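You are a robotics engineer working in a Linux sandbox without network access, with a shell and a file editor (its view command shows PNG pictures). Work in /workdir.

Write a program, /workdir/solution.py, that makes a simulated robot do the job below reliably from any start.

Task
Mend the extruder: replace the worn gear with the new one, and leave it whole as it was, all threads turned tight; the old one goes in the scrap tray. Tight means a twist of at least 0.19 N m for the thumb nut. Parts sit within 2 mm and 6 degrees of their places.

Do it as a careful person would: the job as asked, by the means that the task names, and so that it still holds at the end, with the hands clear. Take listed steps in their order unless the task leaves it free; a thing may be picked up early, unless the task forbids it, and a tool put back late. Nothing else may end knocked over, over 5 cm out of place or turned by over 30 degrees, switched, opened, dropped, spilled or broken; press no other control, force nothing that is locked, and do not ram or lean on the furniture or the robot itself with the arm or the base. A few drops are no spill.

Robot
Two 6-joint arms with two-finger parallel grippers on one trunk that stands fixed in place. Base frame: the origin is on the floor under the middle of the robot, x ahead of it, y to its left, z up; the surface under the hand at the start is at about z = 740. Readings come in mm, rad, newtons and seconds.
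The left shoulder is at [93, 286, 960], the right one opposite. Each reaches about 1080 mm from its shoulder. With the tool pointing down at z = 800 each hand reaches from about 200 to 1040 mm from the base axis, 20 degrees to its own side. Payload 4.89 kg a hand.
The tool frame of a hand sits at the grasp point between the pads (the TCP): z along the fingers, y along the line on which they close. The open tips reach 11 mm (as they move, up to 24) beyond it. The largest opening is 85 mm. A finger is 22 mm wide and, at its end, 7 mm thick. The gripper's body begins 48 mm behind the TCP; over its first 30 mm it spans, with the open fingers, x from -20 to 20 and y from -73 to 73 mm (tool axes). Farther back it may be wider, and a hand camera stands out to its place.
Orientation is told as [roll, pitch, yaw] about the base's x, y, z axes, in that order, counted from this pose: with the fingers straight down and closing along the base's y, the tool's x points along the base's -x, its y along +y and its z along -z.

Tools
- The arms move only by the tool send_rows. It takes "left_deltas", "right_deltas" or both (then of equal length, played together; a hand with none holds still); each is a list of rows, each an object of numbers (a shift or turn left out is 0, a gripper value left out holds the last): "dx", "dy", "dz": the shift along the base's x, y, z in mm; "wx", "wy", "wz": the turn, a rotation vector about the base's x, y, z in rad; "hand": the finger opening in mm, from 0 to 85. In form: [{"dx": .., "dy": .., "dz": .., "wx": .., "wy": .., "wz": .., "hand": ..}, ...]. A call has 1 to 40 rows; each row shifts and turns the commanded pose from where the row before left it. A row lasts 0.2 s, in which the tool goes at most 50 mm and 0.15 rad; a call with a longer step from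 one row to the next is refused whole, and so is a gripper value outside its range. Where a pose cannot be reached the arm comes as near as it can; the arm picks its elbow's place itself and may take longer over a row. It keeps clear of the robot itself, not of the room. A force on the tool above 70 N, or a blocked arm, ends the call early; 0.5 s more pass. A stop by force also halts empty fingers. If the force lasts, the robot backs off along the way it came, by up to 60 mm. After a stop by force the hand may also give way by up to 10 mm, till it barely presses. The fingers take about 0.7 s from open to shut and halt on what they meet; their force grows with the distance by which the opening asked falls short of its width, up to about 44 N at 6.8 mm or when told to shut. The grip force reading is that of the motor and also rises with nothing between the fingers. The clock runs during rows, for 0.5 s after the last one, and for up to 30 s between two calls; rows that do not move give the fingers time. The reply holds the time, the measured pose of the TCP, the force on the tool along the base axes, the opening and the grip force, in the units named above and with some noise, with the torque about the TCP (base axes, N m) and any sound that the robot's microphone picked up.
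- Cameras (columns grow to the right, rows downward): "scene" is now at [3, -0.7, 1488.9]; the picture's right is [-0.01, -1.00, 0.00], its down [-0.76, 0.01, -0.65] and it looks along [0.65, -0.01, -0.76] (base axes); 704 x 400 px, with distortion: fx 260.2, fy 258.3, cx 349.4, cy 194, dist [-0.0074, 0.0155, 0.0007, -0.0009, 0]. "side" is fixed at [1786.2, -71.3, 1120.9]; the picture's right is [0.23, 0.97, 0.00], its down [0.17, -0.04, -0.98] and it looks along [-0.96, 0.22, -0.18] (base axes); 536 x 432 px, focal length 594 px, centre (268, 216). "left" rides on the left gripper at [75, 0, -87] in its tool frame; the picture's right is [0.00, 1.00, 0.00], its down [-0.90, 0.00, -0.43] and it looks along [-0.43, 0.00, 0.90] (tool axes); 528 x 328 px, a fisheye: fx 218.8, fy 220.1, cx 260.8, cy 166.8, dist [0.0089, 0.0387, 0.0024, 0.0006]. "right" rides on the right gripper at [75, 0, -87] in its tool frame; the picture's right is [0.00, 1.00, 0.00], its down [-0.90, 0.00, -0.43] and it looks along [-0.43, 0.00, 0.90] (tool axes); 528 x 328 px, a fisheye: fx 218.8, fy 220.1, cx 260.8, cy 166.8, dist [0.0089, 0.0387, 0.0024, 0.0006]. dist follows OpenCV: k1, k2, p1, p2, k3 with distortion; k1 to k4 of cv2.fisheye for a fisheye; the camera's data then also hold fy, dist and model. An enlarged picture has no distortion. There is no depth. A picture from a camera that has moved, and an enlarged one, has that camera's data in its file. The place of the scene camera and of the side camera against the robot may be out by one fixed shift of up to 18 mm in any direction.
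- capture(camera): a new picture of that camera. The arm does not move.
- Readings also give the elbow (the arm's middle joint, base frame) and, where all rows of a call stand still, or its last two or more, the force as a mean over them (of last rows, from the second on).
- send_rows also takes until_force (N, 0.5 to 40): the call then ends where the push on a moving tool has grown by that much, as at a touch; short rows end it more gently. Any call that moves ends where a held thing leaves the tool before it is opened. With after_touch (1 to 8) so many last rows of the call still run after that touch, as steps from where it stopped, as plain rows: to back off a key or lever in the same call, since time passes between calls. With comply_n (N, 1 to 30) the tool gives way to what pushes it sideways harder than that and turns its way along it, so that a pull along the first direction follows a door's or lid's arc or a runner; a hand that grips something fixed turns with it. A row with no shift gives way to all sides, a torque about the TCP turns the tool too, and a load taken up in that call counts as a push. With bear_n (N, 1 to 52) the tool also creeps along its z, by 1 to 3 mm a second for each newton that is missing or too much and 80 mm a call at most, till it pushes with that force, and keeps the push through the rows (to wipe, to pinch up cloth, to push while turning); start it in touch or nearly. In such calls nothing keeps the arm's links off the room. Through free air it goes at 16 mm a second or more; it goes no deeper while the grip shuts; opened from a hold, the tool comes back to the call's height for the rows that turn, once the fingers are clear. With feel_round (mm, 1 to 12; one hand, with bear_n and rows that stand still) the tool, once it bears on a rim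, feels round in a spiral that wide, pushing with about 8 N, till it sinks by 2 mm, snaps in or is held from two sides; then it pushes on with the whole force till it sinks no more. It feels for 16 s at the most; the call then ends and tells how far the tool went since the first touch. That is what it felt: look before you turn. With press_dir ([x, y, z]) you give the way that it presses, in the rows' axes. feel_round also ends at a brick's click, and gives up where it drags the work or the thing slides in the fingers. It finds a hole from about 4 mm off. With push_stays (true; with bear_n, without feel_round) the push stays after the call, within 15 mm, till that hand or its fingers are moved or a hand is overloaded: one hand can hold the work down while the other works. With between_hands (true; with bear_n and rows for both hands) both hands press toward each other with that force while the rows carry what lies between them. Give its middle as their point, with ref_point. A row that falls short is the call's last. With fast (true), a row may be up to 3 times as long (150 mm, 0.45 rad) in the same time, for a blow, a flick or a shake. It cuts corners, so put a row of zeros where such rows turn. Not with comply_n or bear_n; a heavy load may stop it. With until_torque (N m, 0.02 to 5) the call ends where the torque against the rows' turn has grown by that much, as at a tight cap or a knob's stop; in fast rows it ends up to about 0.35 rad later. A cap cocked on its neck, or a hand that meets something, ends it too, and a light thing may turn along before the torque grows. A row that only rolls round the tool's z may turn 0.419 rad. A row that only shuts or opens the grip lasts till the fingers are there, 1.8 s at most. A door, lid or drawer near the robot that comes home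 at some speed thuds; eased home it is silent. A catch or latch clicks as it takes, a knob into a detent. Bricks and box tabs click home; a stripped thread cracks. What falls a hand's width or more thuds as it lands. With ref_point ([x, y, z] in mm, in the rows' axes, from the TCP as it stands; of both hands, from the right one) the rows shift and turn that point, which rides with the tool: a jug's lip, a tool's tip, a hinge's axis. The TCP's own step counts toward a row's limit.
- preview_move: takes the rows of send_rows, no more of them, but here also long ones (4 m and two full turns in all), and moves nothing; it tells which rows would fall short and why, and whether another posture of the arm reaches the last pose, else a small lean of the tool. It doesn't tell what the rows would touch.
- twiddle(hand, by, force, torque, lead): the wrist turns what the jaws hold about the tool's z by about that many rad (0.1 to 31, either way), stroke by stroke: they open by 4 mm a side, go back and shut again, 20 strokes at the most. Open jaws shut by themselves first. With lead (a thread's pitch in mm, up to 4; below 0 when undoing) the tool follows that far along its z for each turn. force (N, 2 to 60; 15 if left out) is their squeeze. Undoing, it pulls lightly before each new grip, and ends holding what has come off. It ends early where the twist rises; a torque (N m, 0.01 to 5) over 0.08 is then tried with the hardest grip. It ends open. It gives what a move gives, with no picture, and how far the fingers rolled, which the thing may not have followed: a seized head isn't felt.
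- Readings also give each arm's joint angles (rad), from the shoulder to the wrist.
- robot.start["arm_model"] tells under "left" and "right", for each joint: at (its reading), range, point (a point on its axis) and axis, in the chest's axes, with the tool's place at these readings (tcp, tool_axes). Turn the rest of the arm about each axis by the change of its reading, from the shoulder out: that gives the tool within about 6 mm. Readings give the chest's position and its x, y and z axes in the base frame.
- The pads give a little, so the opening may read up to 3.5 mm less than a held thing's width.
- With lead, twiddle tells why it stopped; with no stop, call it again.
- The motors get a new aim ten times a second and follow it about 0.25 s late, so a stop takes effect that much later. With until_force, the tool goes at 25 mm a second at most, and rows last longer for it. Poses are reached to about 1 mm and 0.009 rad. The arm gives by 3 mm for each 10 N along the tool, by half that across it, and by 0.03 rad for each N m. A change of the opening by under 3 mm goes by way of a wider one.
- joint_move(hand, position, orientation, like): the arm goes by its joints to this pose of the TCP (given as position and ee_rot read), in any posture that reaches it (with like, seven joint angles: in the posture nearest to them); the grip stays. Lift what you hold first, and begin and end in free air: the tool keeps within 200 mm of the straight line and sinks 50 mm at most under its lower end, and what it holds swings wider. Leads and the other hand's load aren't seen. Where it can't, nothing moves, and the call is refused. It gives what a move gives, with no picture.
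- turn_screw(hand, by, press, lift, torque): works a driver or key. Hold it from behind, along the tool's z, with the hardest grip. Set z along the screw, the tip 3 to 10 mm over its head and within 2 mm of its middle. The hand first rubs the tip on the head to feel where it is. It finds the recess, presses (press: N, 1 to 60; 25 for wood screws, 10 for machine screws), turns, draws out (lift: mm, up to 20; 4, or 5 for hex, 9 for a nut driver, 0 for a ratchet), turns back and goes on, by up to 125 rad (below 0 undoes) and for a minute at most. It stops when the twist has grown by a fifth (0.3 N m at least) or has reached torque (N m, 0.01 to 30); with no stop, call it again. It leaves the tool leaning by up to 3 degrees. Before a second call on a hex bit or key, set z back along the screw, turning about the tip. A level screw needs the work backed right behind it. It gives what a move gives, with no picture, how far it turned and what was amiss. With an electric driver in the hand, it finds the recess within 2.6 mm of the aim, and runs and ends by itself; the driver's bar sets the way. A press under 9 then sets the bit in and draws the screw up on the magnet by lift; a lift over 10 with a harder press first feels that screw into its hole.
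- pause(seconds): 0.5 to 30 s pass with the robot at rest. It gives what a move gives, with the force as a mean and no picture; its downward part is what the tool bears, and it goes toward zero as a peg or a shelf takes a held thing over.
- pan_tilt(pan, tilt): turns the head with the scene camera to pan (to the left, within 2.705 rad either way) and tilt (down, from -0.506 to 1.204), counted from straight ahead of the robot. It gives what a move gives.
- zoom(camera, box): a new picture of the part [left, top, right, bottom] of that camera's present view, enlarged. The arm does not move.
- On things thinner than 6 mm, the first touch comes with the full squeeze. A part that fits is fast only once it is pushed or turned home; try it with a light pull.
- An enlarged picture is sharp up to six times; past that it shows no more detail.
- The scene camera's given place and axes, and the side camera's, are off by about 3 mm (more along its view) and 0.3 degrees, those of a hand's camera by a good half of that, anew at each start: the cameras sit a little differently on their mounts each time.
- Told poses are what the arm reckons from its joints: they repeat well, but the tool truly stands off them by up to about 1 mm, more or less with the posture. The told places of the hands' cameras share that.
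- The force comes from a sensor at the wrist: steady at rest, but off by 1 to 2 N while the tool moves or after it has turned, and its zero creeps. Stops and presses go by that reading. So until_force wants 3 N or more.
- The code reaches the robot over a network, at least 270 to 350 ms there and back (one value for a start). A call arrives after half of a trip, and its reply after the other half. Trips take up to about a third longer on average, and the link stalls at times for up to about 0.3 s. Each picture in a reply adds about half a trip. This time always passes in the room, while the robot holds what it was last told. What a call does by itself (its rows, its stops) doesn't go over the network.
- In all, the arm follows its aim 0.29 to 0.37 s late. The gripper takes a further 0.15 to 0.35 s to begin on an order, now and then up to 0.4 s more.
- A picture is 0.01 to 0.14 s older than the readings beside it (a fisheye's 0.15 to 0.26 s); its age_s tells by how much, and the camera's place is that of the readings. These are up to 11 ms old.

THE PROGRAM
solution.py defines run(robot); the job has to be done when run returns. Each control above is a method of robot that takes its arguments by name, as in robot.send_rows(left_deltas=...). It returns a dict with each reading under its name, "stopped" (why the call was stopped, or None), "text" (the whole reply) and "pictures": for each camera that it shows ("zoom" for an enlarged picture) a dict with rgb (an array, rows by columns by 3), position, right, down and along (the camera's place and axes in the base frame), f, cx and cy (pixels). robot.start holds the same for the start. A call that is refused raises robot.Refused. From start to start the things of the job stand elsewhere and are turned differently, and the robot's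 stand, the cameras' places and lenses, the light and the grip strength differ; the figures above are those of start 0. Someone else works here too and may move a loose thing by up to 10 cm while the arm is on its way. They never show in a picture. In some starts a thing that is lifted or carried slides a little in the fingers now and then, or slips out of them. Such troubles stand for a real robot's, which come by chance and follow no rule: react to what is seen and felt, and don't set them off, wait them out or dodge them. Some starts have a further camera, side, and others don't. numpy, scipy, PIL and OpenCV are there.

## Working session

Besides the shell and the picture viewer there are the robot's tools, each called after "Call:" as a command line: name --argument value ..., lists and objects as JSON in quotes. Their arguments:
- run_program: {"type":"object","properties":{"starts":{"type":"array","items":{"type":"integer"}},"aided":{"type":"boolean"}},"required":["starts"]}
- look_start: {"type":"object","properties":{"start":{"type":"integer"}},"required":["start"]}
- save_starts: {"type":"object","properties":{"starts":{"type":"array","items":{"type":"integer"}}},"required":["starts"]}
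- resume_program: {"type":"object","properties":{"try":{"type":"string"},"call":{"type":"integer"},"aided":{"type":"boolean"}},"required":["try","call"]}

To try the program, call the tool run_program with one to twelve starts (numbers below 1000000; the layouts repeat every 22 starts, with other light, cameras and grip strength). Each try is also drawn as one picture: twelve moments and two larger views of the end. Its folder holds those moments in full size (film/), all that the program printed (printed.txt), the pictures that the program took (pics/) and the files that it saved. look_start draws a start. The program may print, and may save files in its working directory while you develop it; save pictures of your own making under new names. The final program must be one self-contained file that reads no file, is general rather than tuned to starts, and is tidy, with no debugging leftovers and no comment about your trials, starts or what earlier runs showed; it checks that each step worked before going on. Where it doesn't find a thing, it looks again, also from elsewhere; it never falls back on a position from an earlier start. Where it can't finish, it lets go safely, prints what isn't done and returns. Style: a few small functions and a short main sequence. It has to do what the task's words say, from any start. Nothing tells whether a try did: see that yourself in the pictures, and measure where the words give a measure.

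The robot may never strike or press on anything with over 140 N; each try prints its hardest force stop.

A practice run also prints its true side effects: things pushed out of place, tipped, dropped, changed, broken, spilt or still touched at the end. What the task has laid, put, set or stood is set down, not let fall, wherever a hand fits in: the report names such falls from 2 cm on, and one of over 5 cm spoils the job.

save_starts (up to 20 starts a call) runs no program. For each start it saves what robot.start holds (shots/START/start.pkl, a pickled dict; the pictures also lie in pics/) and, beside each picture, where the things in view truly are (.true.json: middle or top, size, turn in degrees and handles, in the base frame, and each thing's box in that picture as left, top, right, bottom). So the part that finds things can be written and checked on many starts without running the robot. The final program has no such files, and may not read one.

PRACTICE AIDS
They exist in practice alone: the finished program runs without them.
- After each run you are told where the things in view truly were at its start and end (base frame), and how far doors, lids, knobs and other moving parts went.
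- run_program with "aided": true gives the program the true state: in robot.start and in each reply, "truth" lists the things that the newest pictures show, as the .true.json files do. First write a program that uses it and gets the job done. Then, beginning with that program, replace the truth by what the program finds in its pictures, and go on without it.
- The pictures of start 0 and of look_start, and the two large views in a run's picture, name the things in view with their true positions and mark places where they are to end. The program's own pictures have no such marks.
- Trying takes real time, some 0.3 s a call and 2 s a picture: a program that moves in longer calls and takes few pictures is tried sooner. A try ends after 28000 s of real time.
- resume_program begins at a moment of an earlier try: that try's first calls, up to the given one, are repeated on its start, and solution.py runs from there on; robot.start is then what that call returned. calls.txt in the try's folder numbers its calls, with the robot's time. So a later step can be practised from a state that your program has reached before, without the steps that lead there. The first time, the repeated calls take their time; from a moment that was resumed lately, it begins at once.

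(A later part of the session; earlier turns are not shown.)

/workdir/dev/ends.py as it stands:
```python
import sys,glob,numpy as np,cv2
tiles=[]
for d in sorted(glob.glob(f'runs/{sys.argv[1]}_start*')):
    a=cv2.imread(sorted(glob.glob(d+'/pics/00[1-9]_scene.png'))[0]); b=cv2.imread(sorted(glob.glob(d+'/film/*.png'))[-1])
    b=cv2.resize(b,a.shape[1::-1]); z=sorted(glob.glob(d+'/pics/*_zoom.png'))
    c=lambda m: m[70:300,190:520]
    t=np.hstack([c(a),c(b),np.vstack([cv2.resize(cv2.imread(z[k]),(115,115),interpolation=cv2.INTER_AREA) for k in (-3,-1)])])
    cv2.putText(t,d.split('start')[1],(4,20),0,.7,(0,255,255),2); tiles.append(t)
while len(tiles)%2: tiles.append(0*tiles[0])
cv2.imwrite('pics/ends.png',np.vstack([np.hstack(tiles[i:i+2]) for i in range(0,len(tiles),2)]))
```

```bash
cd /workdir && ls runs | grep '^030' && python dev/ends.py 030; cmp solution.py /tmp/sol_before.py && echo unchanged; grep -nE "truth|open\(|imwrite|np\.save|pickle|import os|sleep" solution.py; for d in runs/029_* runs/030_*; do echo "== $d"; cat $d/printed.txt 2>/dev/null; done
```

```text
030_start2411
030_start2412
030_start2413
030_start2415
030_start2416
030_start2417
030_start2418
030_start2419
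030_start2420
030_start2421
030_start2422
unchanged
== runs/029_start1224
new gear: it is no longer where it was
far thumb nut: tight at 0.38 N m
near thumb nut: tight at 0.29 N m
The extruder is mended.
== runs/029_start2400
far thumb nut: tight at 0.37 N m
near thumb nut: tight at 0.35 N m
The extruder is mended.
== runs/029_start2401
new gear: it has shifted in the fingers
far thumb nut: tight at 0.30 N m
near thumb nut: tight at 0.36 N m
The extruder is mended.
== runs/029_start2402
far thumb nut: tight at 0.32 N m
near thumb nut: tight at 0.32 N m
The extruder is mended.
== runs/029_start2403
new gear: stopped in row 8 (left hand): the held thing left the tool; the commanded pose is now the measured one
new gear: stopped in row 17 (left hand): the held thing left the tool; the commanded pose is now the measured one
far thumb nut: tight at 0.35 N m
near thumb nut: tight at 0.34 N m
The extruder is mended.
== runs/029_start2404
new gear: it has shifted in the fingers
far thumb nut: tight at 0.29 N m
near thumb nut: tight at 0.32 N m
The extruder is mended.
== runs/029_start2405
far thumb nut: tight at 0.33 N m
near thumb nut: tight at 0.31 N m
The extruder is mended.
== runs/029_start2406
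far thumb nut: tight at 0.36 N m
near thumb nut: tight at 0.36 N m
The extruder is mended.
== runs/029_start2407
far thumb nut: tight at 0.33 N m
near thumb nut: it is no longer where it was
near thumb nut: tight at 0.36 N m
The extruder is mended.
== runs/029_start2408
far thumb nut: tight at 0.28 N m
near thumb nut: tight at 0.33 N m
The extruder is mended.
== runs/029_start2409
far thumb nut: tight at 0.32 N m
near thumb nut: tight at 0.30 N m
The extruder is mended.
== runs/029_start2410
worn gear: stopped in row 7 (left hand): the held thing left the tool; the commanded pose is now the measured one
far thumb nut: tight at 0.40 N m
near thumb nut: tight at 0.31 N m
The extruder is mended.
== runs/030_start2411
far thumb nut: tight at 0.31 N m
near thumb nut: tight at 0.34 N m
The extruder is mended.
== runs/030_start2412
far thumb nut: tight at 0.30 N m
near thumb nut: tight at 0.34 N m
The extruder is mended.
== runs/030_start2413
far thumb nut: tight at 0.31 N m
near thumb nut: tight at 0.32 N m
The extruder is mended.
== runs/030_start2415
far thumb nut: tight at 0.31 N m
near thumb nut: tight at 0.33 N m
The extruder is mended.
== runs/030_start2416
worn gear: stopped in row 8 (left hand): the held thing left the tool; the commanded pose is now the measured one
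far thumb nut: tight at 0.27 N m
near thumb nut: tight at 0.30 N m
The extruder is mended.
== runs/030_start2417
far thumb nut: tight at 0.30 N m
near thumb nut: tight at 0.34 N m
The extruder is mended.
== runs/030_start2418
far thumb nut: tight at 0.32 N m
near thumb nut: tight at 0.34 N m
The extruder is mended.
== runs/030_start2419
far thumb nut: tight at 0.37 N m
near thumb nut: tight at 0.32 N m
The extruder is mended.
== runs/030_start2420
cover: it is no longer where it was
far thumb nut: tight at 0.32 N m
near thumb nut: tight at 0.32 N m
The extruder is mended.
== runs/030_start2421
far thumb nut: tight at 0.30 N m
near thumb nut: tight at 0.33 N m
The extruder is mended.
== runs/030_start2422
far thumb nut: tight at 0.35 N m
near thumb nut: tight at 0.30 N m
The extruder is mended.
```

View /workdir/runs/030_start2416/film.png

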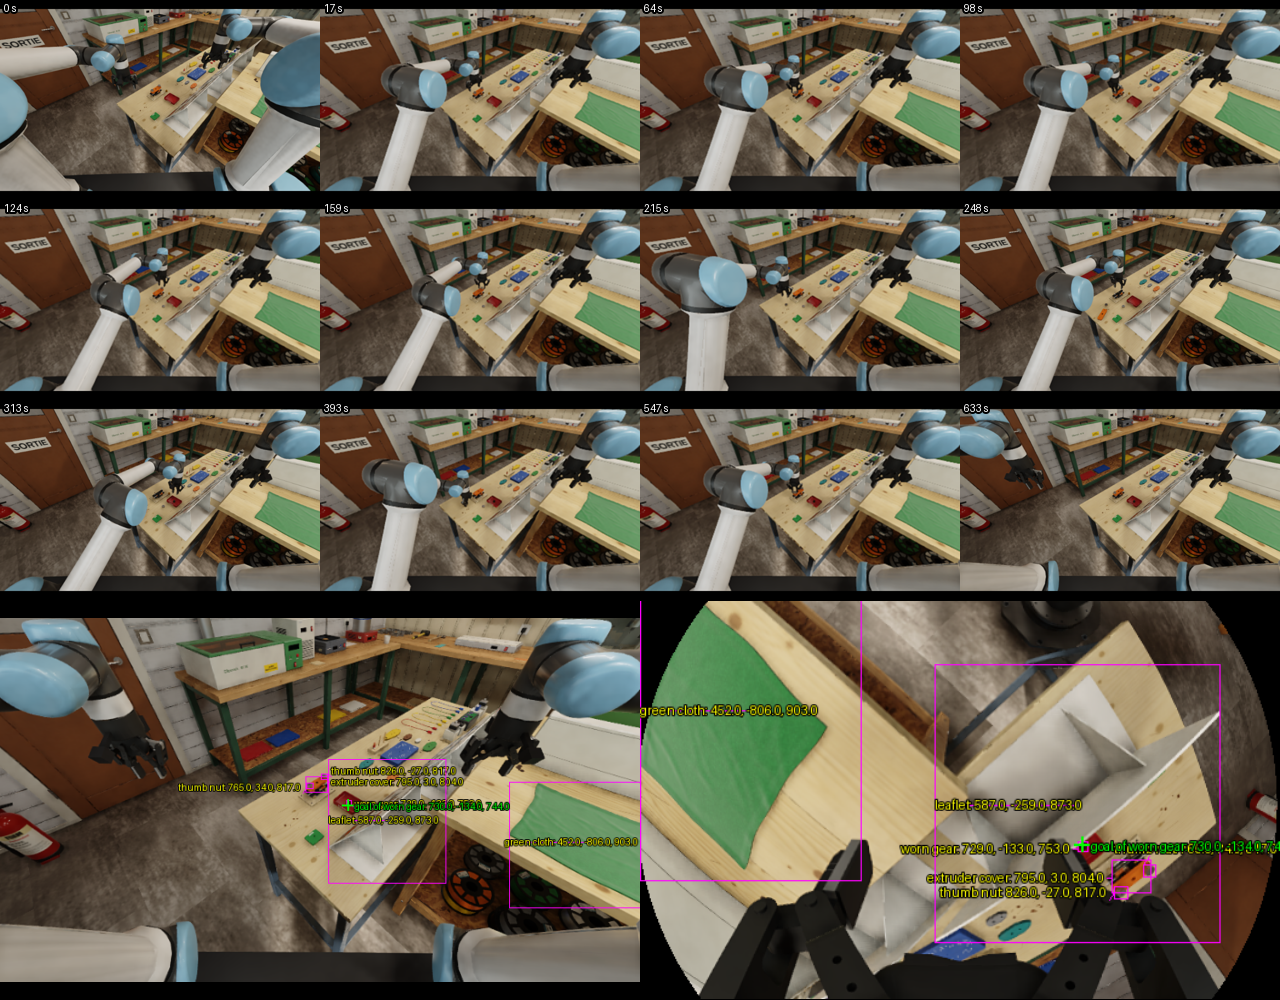

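View /workdir/runs/030_start2417/film.png

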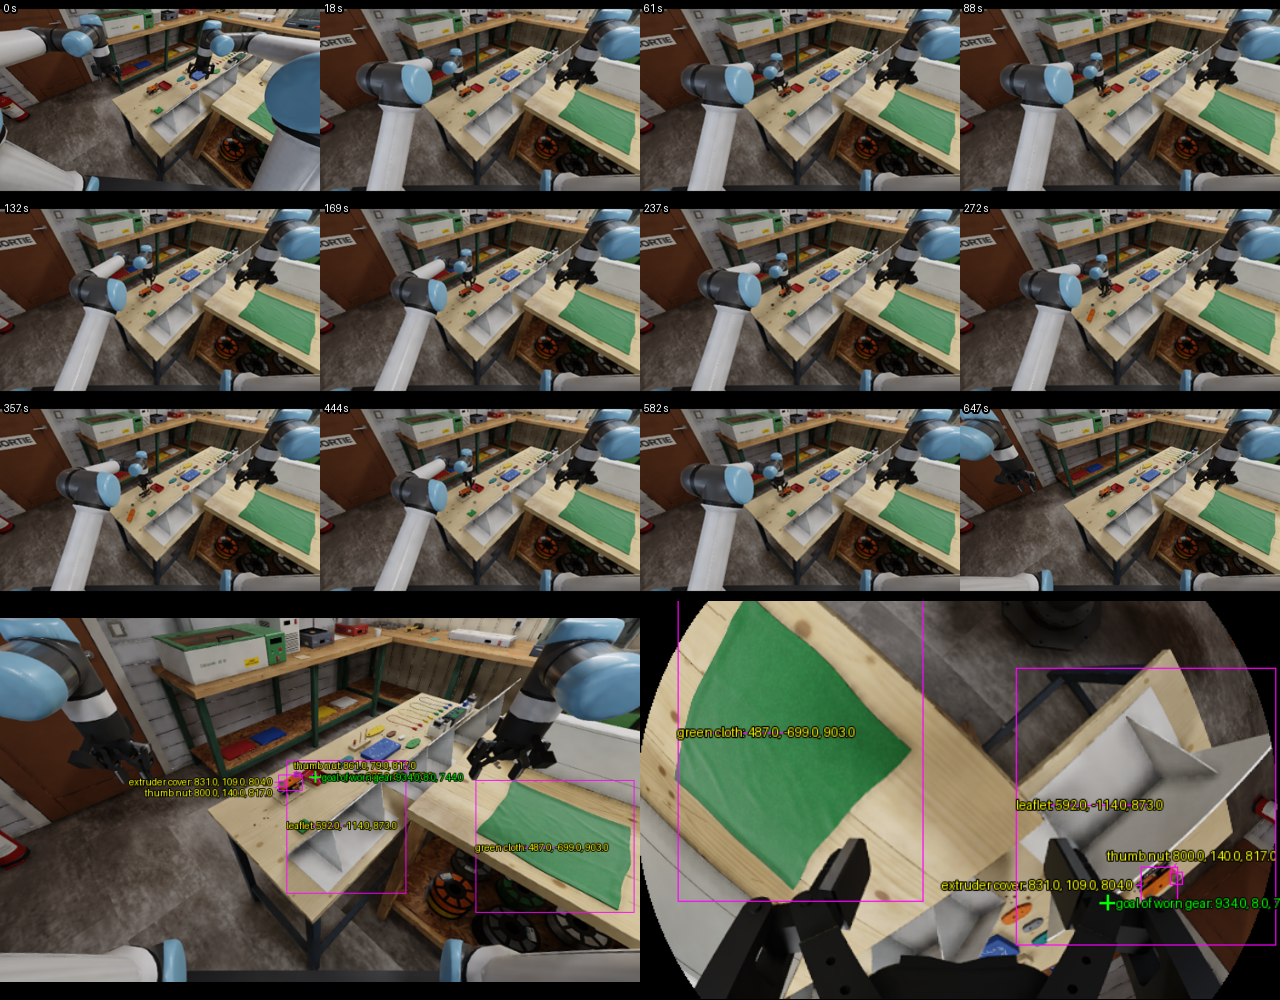

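View /workdir/pics/ends.png

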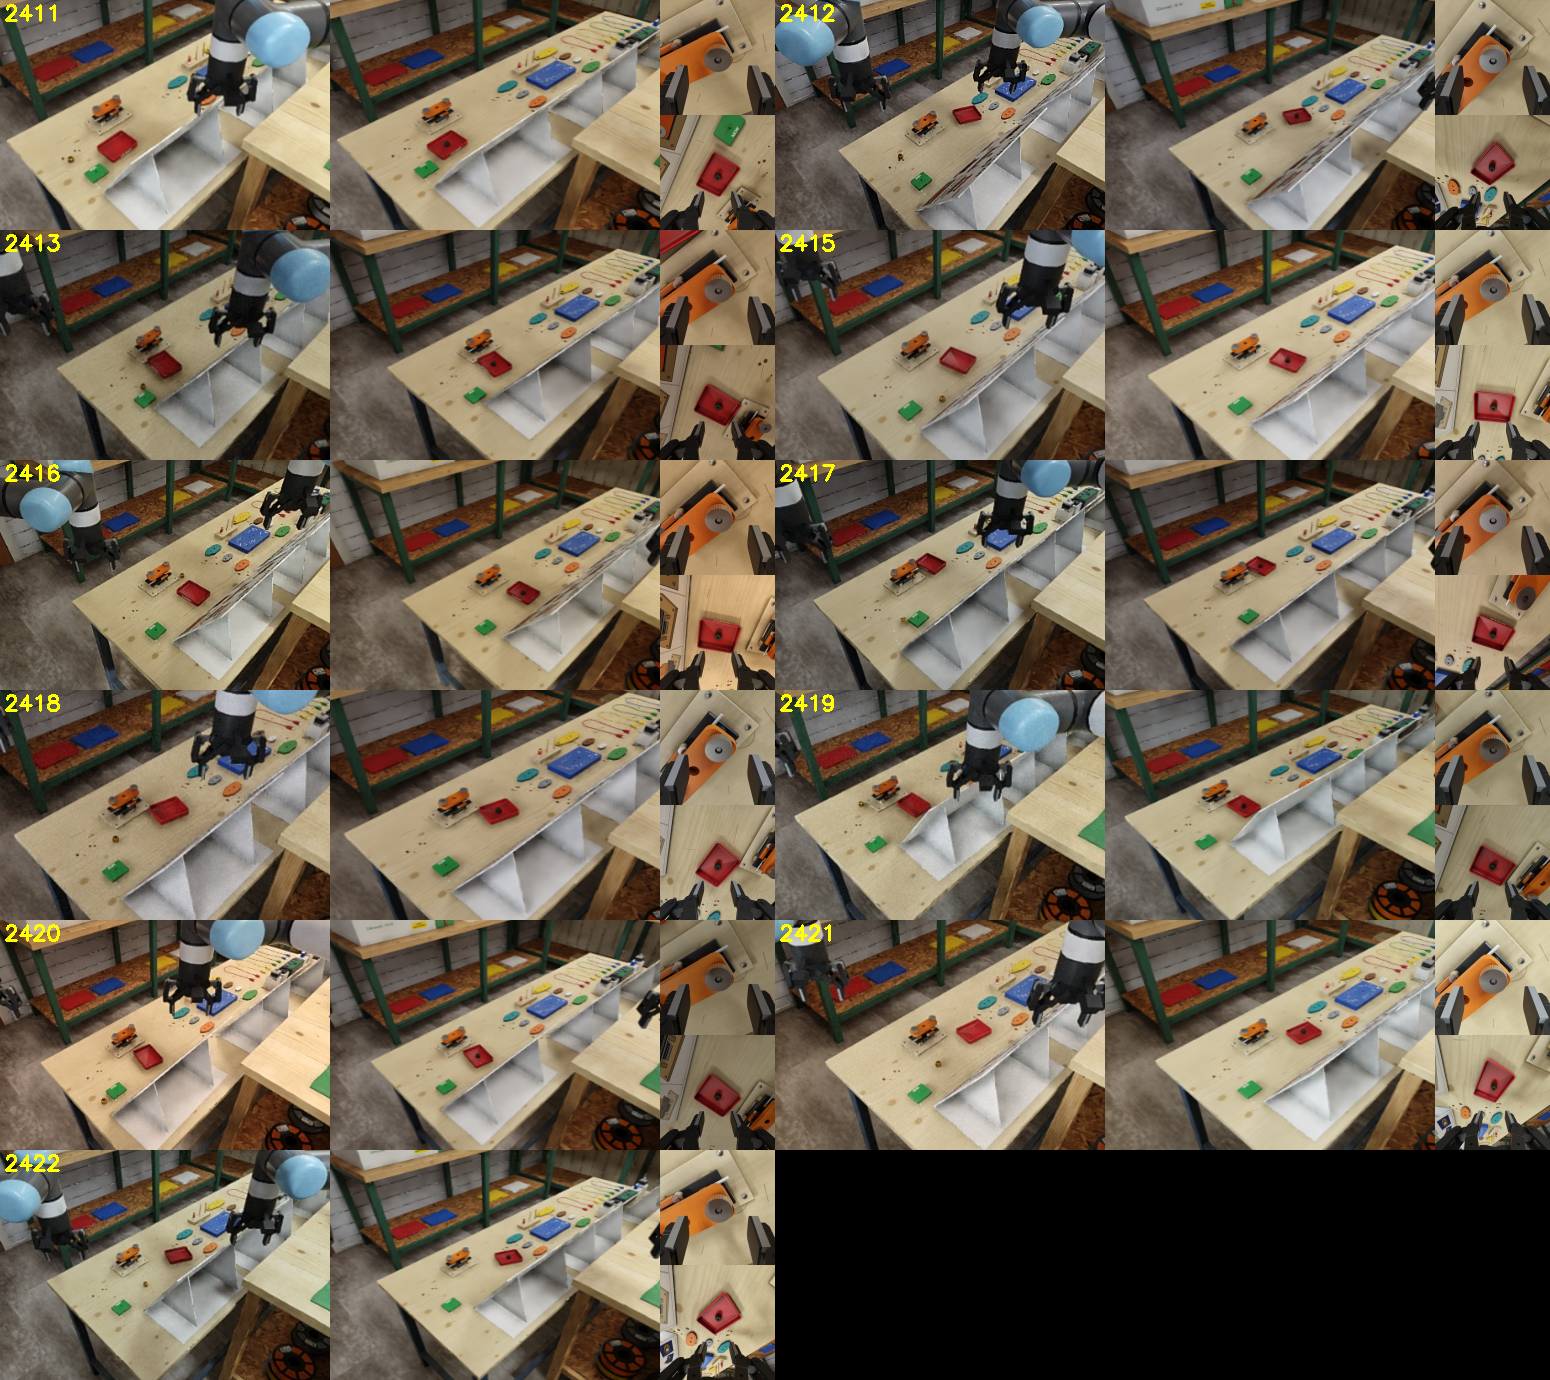

